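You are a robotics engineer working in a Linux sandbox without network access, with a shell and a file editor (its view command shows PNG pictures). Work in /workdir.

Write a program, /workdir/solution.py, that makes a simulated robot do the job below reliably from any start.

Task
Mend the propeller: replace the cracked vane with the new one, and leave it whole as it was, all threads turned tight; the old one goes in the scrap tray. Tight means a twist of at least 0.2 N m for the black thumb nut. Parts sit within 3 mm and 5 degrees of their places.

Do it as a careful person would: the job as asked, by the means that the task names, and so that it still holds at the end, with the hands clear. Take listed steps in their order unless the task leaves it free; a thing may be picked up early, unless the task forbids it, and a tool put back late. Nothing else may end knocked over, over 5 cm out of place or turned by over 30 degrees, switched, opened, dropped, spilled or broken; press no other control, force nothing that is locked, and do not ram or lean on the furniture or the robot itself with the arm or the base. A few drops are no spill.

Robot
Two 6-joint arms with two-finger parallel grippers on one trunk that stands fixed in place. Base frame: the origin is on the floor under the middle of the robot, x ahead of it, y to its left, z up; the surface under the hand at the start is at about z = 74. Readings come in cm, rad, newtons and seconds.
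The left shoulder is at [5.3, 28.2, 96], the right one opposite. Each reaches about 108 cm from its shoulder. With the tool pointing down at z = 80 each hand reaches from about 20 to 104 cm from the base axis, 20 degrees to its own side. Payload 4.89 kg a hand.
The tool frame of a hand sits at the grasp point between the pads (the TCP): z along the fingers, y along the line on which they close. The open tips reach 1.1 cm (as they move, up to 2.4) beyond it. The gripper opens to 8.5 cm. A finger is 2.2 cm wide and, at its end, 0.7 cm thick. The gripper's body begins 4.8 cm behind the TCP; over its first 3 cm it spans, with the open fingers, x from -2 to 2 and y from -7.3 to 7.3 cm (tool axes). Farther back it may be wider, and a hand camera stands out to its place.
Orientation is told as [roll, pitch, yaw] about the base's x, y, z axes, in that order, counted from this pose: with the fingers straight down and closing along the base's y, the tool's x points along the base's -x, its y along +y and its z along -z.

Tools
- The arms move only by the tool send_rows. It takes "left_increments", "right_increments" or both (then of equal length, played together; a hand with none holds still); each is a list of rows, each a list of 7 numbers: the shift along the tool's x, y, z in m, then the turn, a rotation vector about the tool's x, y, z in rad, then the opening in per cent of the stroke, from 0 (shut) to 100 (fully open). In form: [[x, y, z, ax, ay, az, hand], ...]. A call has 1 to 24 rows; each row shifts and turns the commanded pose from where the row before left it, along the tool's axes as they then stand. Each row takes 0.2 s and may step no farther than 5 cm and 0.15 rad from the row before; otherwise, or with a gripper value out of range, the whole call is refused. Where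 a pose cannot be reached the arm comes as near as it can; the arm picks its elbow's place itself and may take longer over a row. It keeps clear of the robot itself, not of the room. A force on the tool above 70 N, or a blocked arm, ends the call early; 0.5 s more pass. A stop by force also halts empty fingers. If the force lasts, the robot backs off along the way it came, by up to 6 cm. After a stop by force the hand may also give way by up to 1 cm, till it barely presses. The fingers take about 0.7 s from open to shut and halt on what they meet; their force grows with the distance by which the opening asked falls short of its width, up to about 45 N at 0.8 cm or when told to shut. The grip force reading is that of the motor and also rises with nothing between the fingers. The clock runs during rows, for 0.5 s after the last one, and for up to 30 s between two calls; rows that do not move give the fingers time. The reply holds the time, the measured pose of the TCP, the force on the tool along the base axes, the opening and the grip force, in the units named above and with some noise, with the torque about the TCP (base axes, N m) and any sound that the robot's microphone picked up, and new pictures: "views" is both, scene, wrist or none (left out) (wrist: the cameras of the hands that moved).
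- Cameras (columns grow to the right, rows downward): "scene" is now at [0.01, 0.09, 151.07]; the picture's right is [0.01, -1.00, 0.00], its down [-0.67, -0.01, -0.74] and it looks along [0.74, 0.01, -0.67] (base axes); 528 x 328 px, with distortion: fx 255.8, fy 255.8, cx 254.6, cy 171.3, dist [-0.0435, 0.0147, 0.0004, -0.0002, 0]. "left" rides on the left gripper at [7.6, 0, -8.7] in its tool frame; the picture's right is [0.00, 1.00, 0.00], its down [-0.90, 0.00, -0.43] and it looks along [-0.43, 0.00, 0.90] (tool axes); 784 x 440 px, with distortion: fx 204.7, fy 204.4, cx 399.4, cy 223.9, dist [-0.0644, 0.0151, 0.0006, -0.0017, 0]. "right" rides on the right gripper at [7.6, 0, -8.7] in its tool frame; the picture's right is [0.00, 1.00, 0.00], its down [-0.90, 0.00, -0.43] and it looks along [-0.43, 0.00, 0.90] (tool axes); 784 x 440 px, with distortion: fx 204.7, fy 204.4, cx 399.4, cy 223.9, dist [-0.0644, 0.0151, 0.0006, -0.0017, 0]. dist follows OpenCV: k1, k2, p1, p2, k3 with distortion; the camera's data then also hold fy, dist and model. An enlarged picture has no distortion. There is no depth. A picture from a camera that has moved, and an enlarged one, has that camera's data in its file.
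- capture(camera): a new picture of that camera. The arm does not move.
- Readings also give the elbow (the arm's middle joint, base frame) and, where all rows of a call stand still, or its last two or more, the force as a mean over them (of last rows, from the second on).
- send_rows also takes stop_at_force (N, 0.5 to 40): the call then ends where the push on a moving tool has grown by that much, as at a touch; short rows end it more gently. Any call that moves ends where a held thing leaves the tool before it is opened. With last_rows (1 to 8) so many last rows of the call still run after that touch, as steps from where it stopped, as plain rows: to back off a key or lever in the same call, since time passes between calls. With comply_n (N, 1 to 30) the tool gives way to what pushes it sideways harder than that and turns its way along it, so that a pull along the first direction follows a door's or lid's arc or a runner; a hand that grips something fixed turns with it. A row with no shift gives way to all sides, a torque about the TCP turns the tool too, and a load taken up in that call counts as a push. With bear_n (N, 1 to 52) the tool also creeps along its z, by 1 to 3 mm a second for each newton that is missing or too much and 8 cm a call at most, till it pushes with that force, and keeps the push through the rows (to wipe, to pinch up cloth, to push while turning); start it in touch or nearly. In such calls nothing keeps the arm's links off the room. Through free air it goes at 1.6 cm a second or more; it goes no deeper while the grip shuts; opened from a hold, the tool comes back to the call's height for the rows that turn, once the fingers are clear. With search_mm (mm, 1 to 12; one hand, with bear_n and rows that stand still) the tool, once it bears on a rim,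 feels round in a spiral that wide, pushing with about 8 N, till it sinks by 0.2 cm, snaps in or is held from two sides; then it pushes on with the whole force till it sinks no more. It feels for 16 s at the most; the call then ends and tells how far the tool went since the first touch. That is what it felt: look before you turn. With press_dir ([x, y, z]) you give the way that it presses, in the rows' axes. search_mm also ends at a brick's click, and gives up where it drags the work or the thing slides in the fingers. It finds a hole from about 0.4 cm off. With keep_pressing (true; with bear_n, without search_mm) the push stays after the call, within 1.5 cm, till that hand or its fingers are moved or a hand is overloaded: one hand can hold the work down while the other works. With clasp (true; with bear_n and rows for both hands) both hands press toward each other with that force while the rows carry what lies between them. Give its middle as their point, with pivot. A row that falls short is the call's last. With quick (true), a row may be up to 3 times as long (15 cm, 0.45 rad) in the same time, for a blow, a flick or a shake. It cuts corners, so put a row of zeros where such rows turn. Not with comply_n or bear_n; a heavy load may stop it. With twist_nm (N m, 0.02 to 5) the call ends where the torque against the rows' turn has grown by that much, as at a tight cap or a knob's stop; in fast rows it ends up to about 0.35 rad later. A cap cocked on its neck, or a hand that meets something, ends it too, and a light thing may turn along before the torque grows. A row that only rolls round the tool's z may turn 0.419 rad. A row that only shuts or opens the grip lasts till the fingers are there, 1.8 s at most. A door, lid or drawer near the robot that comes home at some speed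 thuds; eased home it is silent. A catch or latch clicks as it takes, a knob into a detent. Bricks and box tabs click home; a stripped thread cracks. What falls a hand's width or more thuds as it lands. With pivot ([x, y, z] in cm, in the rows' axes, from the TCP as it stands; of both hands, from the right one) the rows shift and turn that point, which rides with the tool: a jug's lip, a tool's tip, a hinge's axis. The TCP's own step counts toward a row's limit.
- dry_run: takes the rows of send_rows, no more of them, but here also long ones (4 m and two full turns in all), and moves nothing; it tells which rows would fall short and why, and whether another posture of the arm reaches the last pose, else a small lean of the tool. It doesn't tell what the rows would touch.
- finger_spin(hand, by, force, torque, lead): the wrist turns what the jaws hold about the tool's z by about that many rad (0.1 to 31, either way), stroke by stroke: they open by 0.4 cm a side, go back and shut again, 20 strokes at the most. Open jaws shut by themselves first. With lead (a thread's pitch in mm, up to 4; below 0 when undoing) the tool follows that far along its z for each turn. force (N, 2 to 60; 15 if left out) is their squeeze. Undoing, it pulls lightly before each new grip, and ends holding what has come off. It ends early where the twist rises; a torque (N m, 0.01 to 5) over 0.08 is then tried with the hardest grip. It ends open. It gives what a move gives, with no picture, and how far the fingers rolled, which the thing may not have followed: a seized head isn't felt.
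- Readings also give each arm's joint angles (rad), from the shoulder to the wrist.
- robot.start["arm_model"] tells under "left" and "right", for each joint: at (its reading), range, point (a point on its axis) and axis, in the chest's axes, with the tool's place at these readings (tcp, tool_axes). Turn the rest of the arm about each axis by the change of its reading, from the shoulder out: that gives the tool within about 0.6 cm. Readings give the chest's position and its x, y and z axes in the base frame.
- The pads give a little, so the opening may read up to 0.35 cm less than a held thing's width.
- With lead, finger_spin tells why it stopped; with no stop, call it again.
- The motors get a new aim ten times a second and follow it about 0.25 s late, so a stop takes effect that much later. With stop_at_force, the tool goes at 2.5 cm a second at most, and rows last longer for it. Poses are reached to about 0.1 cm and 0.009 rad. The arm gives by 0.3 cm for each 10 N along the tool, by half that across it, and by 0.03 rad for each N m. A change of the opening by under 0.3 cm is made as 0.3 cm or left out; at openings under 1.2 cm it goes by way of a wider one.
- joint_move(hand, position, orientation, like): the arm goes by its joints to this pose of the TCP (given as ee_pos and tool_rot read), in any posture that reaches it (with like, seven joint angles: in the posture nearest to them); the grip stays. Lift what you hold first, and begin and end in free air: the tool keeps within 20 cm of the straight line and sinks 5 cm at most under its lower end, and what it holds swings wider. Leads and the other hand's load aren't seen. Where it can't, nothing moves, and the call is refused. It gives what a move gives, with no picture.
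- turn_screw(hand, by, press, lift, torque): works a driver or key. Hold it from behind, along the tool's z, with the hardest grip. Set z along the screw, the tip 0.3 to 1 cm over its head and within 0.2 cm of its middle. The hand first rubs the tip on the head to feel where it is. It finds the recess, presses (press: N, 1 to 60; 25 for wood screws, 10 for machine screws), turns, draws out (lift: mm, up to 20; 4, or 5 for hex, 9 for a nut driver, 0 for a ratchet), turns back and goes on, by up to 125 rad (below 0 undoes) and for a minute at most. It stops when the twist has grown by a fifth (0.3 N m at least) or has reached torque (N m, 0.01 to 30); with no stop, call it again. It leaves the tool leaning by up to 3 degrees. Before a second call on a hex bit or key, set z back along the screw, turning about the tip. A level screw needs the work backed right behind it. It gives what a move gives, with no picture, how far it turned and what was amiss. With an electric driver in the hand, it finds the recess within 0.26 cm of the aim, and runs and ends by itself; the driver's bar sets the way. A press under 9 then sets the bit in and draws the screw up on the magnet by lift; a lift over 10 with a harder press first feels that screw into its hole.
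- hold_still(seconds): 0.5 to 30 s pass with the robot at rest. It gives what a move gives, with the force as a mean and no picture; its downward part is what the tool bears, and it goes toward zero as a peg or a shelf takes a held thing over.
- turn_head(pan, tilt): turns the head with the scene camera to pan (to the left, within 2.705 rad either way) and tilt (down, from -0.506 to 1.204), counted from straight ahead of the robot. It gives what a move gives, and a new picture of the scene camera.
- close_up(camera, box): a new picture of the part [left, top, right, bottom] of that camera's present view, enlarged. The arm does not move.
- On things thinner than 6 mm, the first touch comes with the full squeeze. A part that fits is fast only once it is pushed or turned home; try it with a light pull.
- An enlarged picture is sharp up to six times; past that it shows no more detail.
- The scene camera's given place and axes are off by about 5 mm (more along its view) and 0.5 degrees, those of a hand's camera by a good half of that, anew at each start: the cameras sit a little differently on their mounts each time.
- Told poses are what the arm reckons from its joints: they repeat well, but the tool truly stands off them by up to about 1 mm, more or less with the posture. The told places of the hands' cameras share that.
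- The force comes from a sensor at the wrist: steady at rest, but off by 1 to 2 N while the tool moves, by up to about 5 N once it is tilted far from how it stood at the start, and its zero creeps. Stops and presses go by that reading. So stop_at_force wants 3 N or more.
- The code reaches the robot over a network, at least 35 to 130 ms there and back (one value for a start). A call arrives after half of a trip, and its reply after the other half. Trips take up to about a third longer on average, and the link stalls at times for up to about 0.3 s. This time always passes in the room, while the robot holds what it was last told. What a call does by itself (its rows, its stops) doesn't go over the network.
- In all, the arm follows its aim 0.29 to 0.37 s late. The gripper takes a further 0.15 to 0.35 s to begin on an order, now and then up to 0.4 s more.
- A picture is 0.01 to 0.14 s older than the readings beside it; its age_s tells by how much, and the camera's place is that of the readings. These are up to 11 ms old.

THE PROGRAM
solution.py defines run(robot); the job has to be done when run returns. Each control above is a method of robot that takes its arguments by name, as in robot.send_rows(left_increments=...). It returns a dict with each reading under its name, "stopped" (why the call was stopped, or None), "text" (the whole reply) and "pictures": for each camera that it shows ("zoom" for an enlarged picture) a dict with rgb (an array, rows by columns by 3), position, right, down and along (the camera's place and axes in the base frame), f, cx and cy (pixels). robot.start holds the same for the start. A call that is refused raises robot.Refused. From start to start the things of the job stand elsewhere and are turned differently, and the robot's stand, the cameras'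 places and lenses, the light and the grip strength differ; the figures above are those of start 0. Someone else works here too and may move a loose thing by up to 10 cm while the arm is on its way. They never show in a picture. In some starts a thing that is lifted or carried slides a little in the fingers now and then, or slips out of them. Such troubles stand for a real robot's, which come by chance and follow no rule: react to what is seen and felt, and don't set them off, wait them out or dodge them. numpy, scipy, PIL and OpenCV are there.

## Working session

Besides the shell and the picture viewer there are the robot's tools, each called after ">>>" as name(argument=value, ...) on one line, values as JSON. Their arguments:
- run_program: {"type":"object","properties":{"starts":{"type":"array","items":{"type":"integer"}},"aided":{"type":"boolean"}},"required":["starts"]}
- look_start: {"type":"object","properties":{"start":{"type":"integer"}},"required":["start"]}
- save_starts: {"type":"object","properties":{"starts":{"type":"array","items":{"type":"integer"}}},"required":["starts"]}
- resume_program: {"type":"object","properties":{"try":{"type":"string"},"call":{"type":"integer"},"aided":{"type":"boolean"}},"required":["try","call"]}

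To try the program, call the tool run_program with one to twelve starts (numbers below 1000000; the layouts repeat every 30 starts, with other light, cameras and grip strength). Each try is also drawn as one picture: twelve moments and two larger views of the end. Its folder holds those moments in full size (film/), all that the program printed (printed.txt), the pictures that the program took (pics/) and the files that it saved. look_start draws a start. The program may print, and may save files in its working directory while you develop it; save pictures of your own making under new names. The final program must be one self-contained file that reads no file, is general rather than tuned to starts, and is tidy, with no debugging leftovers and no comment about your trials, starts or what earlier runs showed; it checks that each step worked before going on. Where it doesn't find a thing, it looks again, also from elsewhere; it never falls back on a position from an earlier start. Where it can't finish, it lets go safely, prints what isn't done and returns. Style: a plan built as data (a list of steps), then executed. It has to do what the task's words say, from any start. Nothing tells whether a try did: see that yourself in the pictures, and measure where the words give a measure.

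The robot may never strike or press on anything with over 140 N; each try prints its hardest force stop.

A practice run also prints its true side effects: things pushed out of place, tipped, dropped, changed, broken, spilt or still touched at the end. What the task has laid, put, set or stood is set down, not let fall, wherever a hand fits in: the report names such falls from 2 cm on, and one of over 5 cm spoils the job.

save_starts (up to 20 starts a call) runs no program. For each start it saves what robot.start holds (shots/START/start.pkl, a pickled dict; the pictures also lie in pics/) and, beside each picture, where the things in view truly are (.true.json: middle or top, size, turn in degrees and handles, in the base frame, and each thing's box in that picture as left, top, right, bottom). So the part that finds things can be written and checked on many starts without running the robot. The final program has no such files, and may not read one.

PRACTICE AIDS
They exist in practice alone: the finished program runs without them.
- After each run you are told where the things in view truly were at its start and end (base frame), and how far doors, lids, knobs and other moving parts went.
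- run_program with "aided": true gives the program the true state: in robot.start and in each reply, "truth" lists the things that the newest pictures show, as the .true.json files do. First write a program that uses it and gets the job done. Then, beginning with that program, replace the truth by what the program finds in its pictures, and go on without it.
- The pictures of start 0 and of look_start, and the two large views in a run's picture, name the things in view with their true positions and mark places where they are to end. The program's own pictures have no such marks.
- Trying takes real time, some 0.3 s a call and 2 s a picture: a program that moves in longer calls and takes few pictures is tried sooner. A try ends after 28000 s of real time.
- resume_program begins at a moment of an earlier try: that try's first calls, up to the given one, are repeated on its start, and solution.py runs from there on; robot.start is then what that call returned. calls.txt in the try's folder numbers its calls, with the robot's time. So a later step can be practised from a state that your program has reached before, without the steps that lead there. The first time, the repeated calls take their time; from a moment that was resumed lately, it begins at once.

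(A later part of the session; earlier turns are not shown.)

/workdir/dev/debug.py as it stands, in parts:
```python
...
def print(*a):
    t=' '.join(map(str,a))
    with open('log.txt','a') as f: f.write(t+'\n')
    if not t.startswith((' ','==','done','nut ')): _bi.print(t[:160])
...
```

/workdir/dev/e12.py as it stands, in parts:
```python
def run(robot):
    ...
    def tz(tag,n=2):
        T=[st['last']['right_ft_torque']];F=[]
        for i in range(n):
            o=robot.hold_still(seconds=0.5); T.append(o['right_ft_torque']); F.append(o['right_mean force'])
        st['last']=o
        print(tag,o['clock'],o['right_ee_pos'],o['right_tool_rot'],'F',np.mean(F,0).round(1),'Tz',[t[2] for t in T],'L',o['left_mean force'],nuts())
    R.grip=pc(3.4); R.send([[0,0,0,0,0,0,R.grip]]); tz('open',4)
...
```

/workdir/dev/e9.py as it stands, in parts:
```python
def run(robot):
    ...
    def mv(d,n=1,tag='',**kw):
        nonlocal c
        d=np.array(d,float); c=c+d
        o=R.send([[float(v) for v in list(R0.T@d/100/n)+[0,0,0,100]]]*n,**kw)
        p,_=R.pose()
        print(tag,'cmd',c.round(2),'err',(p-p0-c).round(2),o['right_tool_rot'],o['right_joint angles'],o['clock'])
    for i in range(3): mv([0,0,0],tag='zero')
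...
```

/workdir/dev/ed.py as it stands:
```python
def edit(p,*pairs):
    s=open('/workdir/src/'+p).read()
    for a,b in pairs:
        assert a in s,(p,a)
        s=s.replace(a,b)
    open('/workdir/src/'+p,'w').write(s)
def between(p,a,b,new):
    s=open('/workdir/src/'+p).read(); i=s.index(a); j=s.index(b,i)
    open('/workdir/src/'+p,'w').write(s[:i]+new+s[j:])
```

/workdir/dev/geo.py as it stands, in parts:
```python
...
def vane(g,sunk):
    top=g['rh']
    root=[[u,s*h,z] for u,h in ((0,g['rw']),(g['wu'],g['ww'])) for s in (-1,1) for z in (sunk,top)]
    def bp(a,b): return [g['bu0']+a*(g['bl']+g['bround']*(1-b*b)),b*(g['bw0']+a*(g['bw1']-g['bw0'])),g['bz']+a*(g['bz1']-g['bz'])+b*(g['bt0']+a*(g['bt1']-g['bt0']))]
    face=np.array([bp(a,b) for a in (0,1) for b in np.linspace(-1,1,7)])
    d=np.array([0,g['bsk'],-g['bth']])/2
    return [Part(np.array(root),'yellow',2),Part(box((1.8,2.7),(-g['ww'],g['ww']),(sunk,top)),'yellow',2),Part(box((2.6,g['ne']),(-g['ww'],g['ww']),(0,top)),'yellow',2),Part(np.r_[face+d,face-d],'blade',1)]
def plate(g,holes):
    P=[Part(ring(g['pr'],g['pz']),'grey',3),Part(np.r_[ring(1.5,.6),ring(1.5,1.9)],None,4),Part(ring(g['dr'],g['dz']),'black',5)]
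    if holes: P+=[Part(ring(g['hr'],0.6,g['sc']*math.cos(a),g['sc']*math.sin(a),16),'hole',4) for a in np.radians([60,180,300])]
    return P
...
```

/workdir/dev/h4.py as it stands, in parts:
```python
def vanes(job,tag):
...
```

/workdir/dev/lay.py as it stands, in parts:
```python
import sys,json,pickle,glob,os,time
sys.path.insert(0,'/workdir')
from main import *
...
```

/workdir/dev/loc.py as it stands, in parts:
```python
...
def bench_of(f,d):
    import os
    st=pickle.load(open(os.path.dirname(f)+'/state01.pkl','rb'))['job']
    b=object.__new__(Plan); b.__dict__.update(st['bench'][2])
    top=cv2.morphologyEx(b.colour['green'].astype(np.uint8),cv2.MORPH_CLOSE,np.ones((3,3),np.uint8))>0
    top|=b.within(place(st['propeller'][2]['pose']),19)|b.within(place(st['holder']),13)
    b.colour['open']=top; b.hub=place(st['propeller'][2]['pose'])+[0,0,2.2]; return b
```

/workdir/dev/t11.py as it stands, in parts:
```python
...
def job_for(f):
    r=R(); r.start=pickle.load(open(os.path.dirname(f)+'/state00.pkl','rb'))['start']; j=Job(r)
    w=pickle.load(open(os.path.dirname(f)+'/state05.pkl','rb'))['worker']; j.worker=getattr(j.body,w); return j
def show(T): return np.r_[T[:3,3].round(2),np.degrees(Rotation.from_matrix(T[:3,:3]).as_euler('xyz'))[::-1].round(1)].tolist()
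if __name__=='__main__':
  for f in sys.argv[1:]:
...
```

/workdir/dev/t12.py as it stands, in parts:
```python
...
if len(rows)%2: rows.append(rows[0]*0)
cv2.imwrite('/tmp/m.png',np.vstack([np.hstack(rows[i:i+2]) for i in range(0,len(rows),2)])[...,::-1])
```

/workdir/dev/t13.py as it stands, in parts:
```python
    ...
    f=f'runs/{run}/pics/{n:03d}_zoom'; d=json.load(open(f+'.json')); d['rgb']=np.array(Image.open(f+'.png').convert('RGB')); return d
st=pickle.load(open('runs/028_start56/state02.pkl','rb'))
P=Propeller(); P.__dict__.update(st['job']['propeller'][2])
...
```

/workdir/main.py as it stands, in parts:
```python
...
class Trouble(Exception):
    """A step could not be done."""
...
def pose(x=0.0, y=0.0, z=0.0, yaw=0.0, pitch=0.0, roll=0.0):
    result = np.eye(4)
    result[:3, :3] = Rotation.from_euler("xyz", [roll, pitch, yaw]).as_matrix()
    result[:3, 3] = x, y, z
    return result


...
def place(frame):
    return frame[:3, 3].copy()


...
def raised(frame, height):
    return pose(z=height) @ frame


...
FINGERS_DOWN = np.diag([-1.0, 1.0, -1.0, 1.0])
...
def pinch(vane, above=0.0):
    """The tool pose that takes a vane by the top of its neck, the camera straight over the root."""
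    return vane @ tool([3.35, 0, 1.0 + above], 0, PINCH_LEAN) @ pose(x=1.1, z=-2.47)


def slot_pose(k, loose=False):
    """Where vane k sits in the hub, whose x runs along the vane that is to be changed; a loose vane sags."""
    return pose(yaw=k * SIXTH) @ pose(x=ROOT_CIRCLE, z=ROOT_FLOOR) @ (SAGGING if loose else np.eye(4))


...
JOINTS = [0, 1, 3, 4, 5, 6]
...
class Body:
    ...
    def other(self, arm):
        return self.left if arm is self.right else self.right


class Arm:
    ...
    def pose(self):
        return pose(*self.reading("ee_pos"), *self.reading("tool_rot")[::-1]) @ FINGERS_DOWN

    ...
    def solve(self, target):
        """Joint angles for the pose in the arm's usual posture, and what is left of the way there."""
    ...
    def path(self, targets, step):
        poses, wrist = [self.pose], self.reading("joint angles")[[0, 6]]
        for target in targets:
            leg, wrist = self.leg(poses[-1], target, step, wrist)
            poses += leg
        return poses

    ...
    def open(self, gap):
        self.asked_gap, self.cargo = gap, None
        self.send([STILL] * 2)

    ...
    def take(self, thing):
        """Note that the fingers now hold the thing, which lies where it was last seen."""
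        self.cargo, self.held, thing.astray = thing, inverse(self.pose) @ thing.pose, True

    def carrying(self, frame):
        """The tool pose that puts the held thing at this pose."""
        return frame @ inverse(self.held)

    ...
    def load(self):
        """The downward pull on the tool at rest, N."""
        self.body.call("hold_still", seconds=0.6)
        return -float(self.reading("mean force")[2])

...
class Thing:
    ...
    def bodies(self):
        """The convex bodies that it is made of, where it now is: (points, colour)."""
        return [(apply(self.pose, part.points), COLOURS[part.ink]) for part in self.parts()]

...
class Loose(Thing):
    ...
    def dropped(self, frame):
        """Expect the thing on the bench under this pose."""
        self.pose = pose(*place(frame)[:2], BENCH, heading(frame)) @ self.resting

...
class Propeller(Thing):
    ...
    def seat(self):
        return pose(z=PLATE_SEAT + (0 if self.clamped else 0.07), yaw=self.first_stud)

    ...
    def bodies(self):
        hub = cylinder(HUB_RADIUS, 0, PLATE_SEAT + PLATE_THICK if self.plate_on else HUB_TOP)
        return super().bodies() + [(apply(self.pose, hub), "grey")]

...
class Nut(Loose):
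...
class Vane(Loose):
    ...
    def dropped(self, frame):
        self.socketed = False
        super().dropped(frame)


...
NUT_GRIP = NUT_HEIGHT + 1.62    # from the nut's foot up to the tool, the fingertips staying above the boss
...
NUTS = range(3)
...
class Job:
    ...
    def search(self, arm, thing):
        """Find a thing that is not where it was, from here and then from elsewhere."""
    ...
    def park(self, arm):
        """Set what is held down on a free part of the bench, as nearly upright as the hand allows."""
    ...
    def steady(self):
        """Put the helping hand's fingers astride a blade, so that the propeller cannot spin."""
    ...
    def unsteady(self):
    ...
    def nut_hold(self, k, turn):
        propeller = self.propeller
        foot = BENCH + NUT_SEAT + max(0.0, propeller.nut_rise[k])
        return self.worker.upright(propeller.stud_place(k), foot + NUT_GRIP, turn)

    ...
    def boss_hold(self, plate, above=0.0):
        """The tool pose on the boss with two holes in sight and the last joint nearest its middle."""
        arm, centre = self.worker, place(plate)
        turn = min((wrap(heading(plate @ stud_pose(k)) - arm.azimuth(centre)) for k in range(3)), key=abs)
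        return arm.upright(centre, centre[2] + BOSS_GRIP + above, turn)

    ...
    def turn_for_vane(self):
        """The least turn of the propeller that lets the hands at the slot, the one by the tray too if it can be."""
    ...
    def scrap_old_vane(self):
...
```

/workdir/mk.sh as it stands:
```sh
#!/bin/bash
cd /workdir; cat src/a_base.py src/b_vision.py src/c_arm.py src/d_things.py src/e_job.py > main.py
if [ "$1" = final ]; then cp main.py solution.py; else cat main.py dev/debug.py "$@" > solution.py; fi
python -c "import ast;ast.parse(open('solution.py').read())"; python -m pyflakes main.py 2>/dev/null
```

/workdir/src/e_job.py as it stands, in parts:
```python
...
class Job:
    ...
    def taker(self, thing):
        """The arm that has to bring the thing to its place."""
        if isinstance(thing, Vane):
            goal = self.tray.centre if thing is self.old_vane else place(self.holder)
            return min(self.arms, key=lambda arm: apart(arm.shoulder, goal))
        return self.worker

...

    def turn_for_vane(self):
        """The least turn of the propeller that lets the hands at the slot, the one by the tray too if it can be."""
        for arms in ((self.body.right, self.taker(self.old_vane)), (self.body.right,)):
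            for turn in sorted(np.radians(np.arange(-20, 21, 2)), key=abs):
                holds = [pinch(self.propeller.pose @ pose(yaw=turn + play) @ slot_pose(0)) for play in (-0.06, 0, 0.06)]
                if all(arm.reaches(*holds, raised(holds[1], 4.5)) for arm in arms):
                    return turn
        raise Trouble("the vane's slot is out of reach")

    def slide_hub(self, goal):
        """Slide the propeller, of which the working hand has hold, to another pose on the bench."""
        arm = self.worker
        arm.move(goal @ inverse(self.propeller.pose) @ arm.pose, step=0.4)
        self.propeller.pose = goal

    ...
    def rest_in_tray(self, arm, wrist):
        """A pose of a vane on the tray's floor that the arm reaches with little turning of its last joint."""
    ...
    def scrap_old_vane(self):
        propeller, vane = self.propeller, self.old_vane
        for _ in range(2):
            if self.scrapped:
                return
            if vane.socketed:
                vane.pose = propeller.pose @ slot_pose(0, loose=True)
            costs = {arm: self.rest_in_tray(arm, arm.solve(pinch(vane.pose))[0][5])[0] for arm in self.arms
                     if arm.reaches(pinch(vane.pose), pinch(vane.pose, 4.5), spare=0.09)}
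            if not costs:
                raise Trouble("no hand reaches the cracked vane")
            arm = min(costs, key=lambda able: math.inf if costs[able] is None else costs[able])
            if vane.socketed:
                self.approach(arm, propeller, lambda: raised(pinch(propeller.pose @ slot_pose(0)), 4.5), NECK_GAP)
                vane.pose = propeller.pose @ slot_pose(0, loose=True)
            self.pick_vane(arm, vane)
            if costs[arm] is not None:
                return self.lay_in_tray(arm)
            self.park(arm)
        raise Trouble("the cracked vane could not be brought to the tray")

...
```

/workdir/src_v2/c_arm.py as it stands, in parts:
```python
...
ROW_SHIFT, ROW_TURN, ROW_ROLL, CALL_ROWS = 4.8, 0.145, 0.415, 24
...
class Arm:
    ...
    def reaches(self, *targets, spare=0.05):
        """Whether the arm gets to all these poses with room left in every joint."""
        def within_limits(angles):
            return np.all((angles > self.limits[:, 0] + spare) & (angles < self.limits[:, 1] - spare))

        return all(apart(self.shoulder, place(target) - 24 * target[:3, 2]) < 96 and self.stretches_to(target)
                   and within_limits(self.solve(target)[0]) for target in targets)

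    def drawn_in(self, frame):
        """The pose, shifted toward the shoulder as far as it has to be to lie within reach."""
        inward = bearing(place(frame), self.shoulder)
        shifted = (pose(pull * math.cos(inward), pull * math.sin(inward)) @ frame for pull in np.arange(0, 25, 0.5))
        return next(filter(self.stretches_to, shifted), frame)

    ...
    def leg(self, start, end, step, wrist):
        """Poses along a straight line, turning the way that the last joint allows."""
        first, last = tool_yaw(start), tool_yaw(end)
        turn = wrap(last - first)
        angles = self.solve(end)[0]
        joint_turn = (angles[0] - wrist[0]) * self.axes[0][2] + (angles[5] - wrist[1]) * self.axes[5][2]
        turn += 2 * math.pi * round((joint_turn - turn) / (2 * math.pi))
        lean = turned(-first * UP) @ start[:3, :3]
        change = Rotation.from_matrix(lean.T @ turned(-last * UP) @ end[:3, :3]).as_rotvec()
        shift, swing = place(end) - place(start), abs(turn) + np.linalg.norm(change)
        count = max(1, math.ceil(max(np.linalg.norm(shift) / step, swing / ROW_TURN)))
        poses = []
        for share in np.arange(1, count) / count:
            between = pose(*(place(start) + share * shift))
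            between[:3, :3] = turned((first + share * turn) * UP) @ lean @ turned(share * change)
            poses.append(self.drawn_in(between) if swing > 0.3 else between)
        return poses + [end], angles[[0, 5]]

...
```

```bash
cd /workdir && cat > dev/t15.py <<'EOF'
"""offline parking for all layouts"""
import sys,json,pickle,glob,os,time,re
sys.path.insert(0,'/workdir')
import main
from main import *
class R: pass
def back(v):
    if isinstance(v,tuple) and v and isinstance(v[0],str) and v[0]=='obj':
        o=object.__new__(getattr(main,v[1])); o.__dict__.update(v[2]); return o
    if isinstance(v,list): return [back(x) for x in v]
    return v
def job_for(run):
    r=R(); r.start=pickle.load(open(run+'/state00.pkl','rb'))['start']; j=Job(r)
    b=pickle.load(open(run+'/state01.pkl','rb'))['job']['bench']
    st=pickle.load(open(run+('/state05.pkl' if os.path.exists(run+'/state05.pkl') else '/state02.pkl'),'rb')); st['job']['bench']=b
    j.__dict__.update({k:back(v) for k,v in st['job'].items()})
    j.worker=getattr(j.body,st['worker']); j.helper=j.body.other(j.worker); return j
def put(arm,T):
    rd=arm.body.readings; rd[arm.side+'_ee_pos']=place(T); rd[arm.side+'_tool_rot']=Rotation.from_matrix((T@FINGERS_DOWN)[:3,:3]).as_euler('xyz')
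    a=np.zeros(7); a[JOINTS]=arm.solve(T)[0]; rd[arm.side+'_joint angles']=a
Arm.move=lambda self,*t,**k: put(self,t[-1])
Arm.settle=lambda self,t,*a,**k: put(self,t)
Arm.feel=lambda self,t,*a,**k: put(self,t)
Arm.view=lambda self: None
Job.carry=lambda self,arm,g: put(arm,g)
def set_down(self,arm,frame):
    put(arm,arm.carrying(frame)); th=arm.cargo; th.dropped(frame); th.astray=False; arm.cargo=None
Job.set_down=set_down
def sim(run,rng=None):
    j=job_for(run); main.bench_map=lambda v:j.bench
    P=j.propeller; arm=j.worker; notes=[]
    for k in NUTS:
        put(arm,j.nut_hold(k,0))
        if j.steadied is None: j.steady(); notes.append('S')
        nut=Nut(pose(*place(raised(arm.pose,-NUT_GRIP)),arm.yaw)); j.loose_nuts.append(nut); arm.take(nut); del P.nut_rise[k]
        j.park(arm)
    P.clamped=False; j.unsteady()
    turn=j.turn_for_vane(); P.pose=P.pose@pose(yaw=turn); notes.append('t%.0f'%np.degrees(turn))
    j.plate.pose=P.pose@P.seat(); put(arm,j.boss_hold(j.plate.pose)); arm.take(j.plate); P.plate_on=False; j.park(arm)
    v=j.old_vane; v.pose=P.pose@slot_pose(0,True)
    def pick(arm,vane): put(arm,pinch(vane.pose)); arm.take(vane); vane.socketed=False; P.vanes.discard(0); notes.append(arm.side[0])
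    j.pick_vane=pick; j.approach=lambda *a,**k:None; j.lay_in_tray=lambda arm:notes.append('tray')
    try: j.scrap_old_vane()
    except Trouble as t: notes.append('FAIL '+str(t))
    return j,notes
def draw(j,text):
    S=3; im=cv2.resize(j.bench.rgb.astype(np.uint8),None,fx=S/2,fy=S/2)
    px=lambda p:((np.asarray(p)[...,:2]-j.bench.corner)*S)[...,::-1]
    for th in [j.propeller,j.tray,j.plate,j.old_vane,j.new_vane]+j.loose_nuts:
        for b,c in th.bodies(): cv2.polylines(im,[cv2.convexHull(px(b).astype(np.int32))],True,(255,0,255) if th is j.old_vane else (255,255,255),1)
    im=np.ascontiguousarray(im[::-1,::-1][10:-25,25:-25]); cv2.putText(im,text,(2,14),0,0.5,(255,255,0),2); return im
if __name__=='__main__':
    D={}
    for f in sorted(glob.glob('/workdir/runs/02[7-9]*/state02.pkl')+glob.glob('/workdir/runs/03*/state02.pkl')): D[int(re.search(r'start(\d+)',f)[1])%30]=os.path.dirname(f)
    ims=[]
    for s in (map(int,sys.argv[1:]) if sys.argv[1:] else sorted(D)):
        t0=time.time(); j,notes=sim(D[s]); ims.append(draw(j,'%d %s'%(s,' '.join(notes))))
        print(s,j.worker.side[0],' '.join(notes),[place(n.pose)[:2].round().astype(int).tolist() for n in j.loose_nuts+[j.plate]],'%.1fs'%(time.time()-t0))
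    while len(ims)%4: ims.append(0*ims[0])
    cv2.imwrite('/tmp/m.png',np.vstack([np.hstack(ims[i:i+4]) for i in range(0,len(ims),4)])[...,::-1])
EOF
python dev/t15.py
```

```text
0 r S t0 l tray [[93, -27], [70, -24], [80, -28], [74, 16]] 0.8s
1 r S t0 r FAIL there is no free place on the bench [[93, -31], [76, -32], [84, -36], [74, 10]] 1.9s
2 l S t0 l tray [[70, 30], [66, 24], [78, -8], [71, -17]] 1.1s
3 r S t6 l tray [[92, -22], [71, -22], [82, -23], [70, 20]] 0.9s
4 r S t-12 r l tray [[92, -23], [70, -24], [80, -26], [96, -42]] 2.1s
5 r S t0 l tray [[94, -33], [76, -32], [86, -35], [86, -56]] 1.1s
6 r S t-8 r l tray [[94, -31], [71, -36], [85, -36], [72, 10]] 1.4s
7 r S t0 l tray [[94, -26], [70, -24], [84, -28], [72, 17]] 0.7s
8 r S S t0 r l tray [[74, -45], [80, -8], [86, -60], [82, 4]] 1.9s
9 l S t0 l tray [[90, 18], [68, 20], [76, 21], [68, -22]] 1.0s
10 r S t6 l tray [[73, -25], [74, -39], [94, -24], [86, -42]] 1.4s
11 l S t0 l tray [[68, 26], [92, 22], [71, -16], [72, 50]] 0.8s
12 l S t0 l tray [[93, 26], [76, 26], [84, 26], [74, -17]] 0.5s
13 r S t0 r l tray [[94, -40], [76, -35], [85, -40], [74, 2]] 1.2s
14 l S t0 l tray [[94, 30], [94, 39], [71, -8], [70, -19]] 0.6s
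15 r S t-6 l tray [[93, -22], [68, -26], [94, -32], [81, -42]] 0.5s
16 l S t-12 r l tray [[92, 26], [69, 22], [84, 26], [72, -17]] 0.7s
18 l S t0 l tray [[92, 20], [69, 20], [70, -18], [73, 44]] 0.7s
19 l S t0 l tray [[92, 24], [85, 26], [71, -15], [96, 42]] 0.6s
20 l S t8 l tray [[92, 20], [70, 20], [70, -20], [94, 30]] 0.6s
21 r S t2 r l tray [[74, -34], [86, -50], [74, -48], [77, 1]] 1.2s
22 l S t0 l tray [[76, 24], [68, 20], [92, 22], [70, -19]] 0.8s
23 r S t0 l tray [[93, -25], [70, -24], [94, -34], [72, 16]] 0.5s
24 r S t0 r tray [[94, -32], [68, -32], [82, -44], [94, -44]] 1.4s
25 l S t0 l tray [[93, 24], [71, 26], [70, -15], [72, 48]] 1.0s
26 r S t-10 l tray [[94, -25], [70, -24], [80, -28], [68, 14]] 1.2s
27 l S t0 l tray [[94, 26], [86, 27], [67, 20], [72, -16]] 0.8s
28 r S t0 r l tray [[75, -41], [86, -44], [94, -43], [82, 2]] 1.4s
29 r S t0 r tray [[94, -43], [68, -40], [92, -52], [80, -56]] 1.3s
```

View /tmp/m.png

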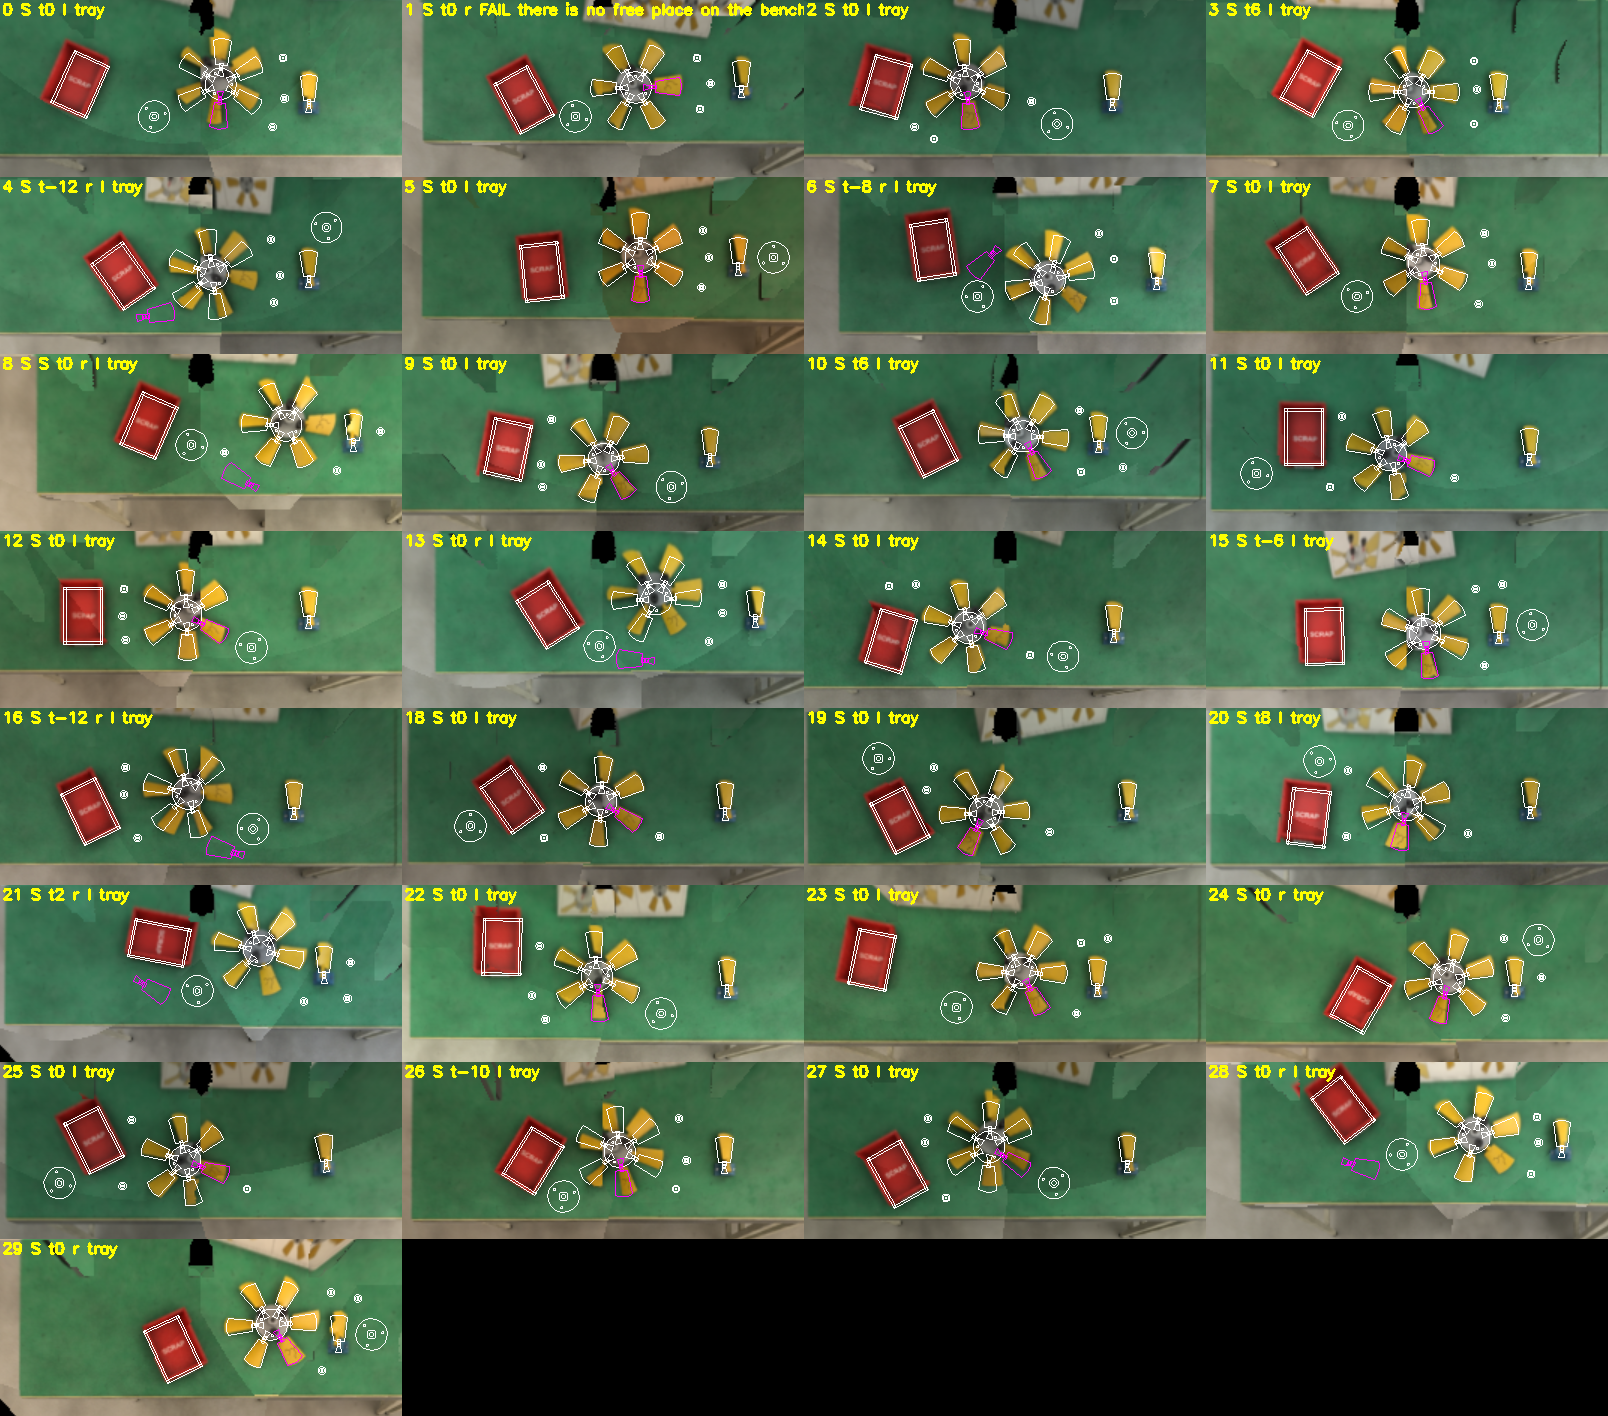

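```bash
cd /workdir && cat > /tmp/e.py <<'EOF'
exec(open('dev/ed.py').read())
between('e_job.py','    def turn_for_vane(self):','    def slide_hub(self, goal):','''    def turn_for_vane(self):
        """The least turn of the propeller that lets the hands at the slot, the one by the tray too if it can be."""
        for arms in ((self.body.right, self.taker(self.old_vane)), (self.body.right,)):
            for turn in sorted(np.radians(np.arange(-60, 61, 2)), key=abs):
                if all(arm.can_pinch(self.propeller.pose @ pose(yaw=turn + play) @ slot_pose(0, loose=True))
                       for arm in arms for play in (-0.06, 0, 0.06)):
                    return turn
        raise Trouble("the vane's slot is out of reach")

''')
edit('e_job.py',("""            costs = {arm: self.rest_in_tray(arm, arm.solve(pinch(vane.pose))[0][5])[0] for arm in self.arms
                     if arm.reaches(pinch(vane.pose), pinch(vane.pose, 4.5), spare=0.09)}
""","""            costs = {arm: self.rest_in_tray(arm, arm.solve(pinch(vane.pose))[0][5])[0]
                     for arm in self.arms if arm.can_pinch(vane.pose)}
"""))
edit('c_arm.py',("""    def drawn_in(self, frame):
""","""    def can_pinch(self, vane):
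        return self.reaches(pinch(vane), pinch(vane, 4.5), spare=0.07)

    def drawn_in(self, frame):
"""),
("""swing / ROW_TURN)))""","""swing / min(ROW_TURN, 0.2 * step))))"""))
EOF
python /tmp/e.py; ./mk.sh; python dev/t15.py | cut -c1-100
```

```text
0 r S t0 l tray [[93, -27], [70, -24], [80, -28], [74, 16]] 0.8s
1 r S t-56 l tray [[93, -31], [76, -32], [84, -36], [74, 10]] 1.8s
2 l S t0 l tray [[70, 30], [66, 24], [78, -8], [71, -17]] 0.6s
3 r S t8 l tray [[92, -22], [71, -22], [82, -23], [70, 20]] 0.5s
4 r S t-20 l tray [[92, -23], [70, -24], [80, -26], [96, -41]] 1.3s
5 r S t-2 l tray [[94, -33], [76, -32], [86, -35], [86, -56]] 0.8s
6 r S t-16 l tray [[94, -31], [71, -36], [85, -36], [72, 10]] 0.8s
7 r S t-2 l tray [[94, -26], [70, -24], [84, -28], [72, 17]] 0.5s
8 r S S t0 r l tray [[74, -45], [80, -8], [86, -60], [82, 4]] 1.7s
9 l S t0 l tray [[90, 18], [68, 20], [76, 21], [68, -22]] 0.5s
10 r S t6 l tray [[73, -25], [74, -39], [94, -24], [86, -42]] 0.7s
11 l S t0 l tray [[68, 26], [92, 22], [71, -16], [72, 50]] 0.5s
12 l S t0 l tray [[93, 26], [76, 26], [84, 26], [74, -17]] 0.7s
13 r S t-36 l tray [[94, -40], [76, -35], [85, -40], [74, 2]] 0.9s
14 l S t0 l tray [[94, 30], [94, 39], [71, -8], [70, -19]] 0.6s
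15 r S t-8 l tray [[93, -22], [68, -26], [94, -32], [81, -42]] 0.5s
16 l S t-20 l tray [[92, 26], [69, 22], [84, 26], [72, -17]] 0.8s
18 l S t0 l tray [[92, 20], [69, 20], [70, -18], [73, 44]] 0.5s
19 l S t-2 l tray [[92, 24], [85, 26], [71, -15], [96, 42]] 0.6s
20 l S t10 l tray [[92, 20], [70, 20], [70, -20], [94, 30]] 0.6s
21 r S t-26 l tray [[74, -34], [86, -50], [74, -48], [77, 2]] 2.0s
22 l S t0 l tray [[76, 24], [68, 20], [92, 22], [70, -19]] 0.7s
23 r S t2 l tray [[93, -25], [70, -24], [94, -34], [72, 16]] 1.0s
24 r S t0 r tray [[94, -32], [68, -32], [82, -44], [94, -44]] 0.6s
25 l S t0 l tray [[93, 24], [71, 26], [70, -15], [72, 48]] 0.5s
26 r S t-12 l tray [[94, -25], [70, -24], [80, -28], [68, 14]] 0.5s
27 l S t0 l tray [[94, 26], [86, 27], [67, 20], [72, -16]] 0.4s
28 r S t-54 l tray [[75, -41], [86, -44], [94, -43], [82, 2]] 1.1s
29 r S t-42 l tray [[94, -43], [68, -40], [92, -52], [80, -56]] 1.9s
```

```bash
cd /workdir && cat > /tmp/e.py <<'EOF'
exec(open('dev/ed.py').read())
between('e_job.py','    def turn_for_vane(self):','    def slide_hub(self, goal):','''    def turn_for_vane(self):
        """The least turn of the propeller that lets the hands at the slot; if it can be, one that reaches the tray."""
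        for wanted in ([arm for arm in self.arms if self.rest_in_tray(arm, 0.0)[1] is not None], self.arms):
            for turn in sorted(np.radians(np.arange(-60, 61, 2)), key=abs):
                slots = [self.propeller.pose @ pose(yaw=turn + play) @ slot_pose(0, True) for play in (-0.06, 0, 0.06)]
                able = [arm for arm in self.arms if all(map(arm.can_pinch, slots))]
                if self.body.right in able and any(arm in able for arm in wanted):
                    return turn
        raise Trouble("the vane's slot is out of reach")

''')
EOF
python /tmp/e.py; ./mk.sh; python dev/t15.py 1 8 24 29 5| cut -c1-100; awk 'length>120{print FILENAME": "FNR": "length}' src/*.py
```

```text
1 r S t-56 l tray [[93, -31], [76, -32], [84, -36], [74, 10]] 2.1s
8 r S S t0 r l tray [[74, -45], [80, -8], [86, -60], [82, 4]] 2.6s
24 r S t0 r tray [[94, -32], [68, -32], [82, -44], [94, -44]] 2.3s
29 r S t0 r tray [[94, -43], [68, -40], [92, -52], [80, -56]] 1.6s
5 r S t-2 l tray [[94, -33], [76, -32], [86, -35], [86, -56]] 1.9s
```

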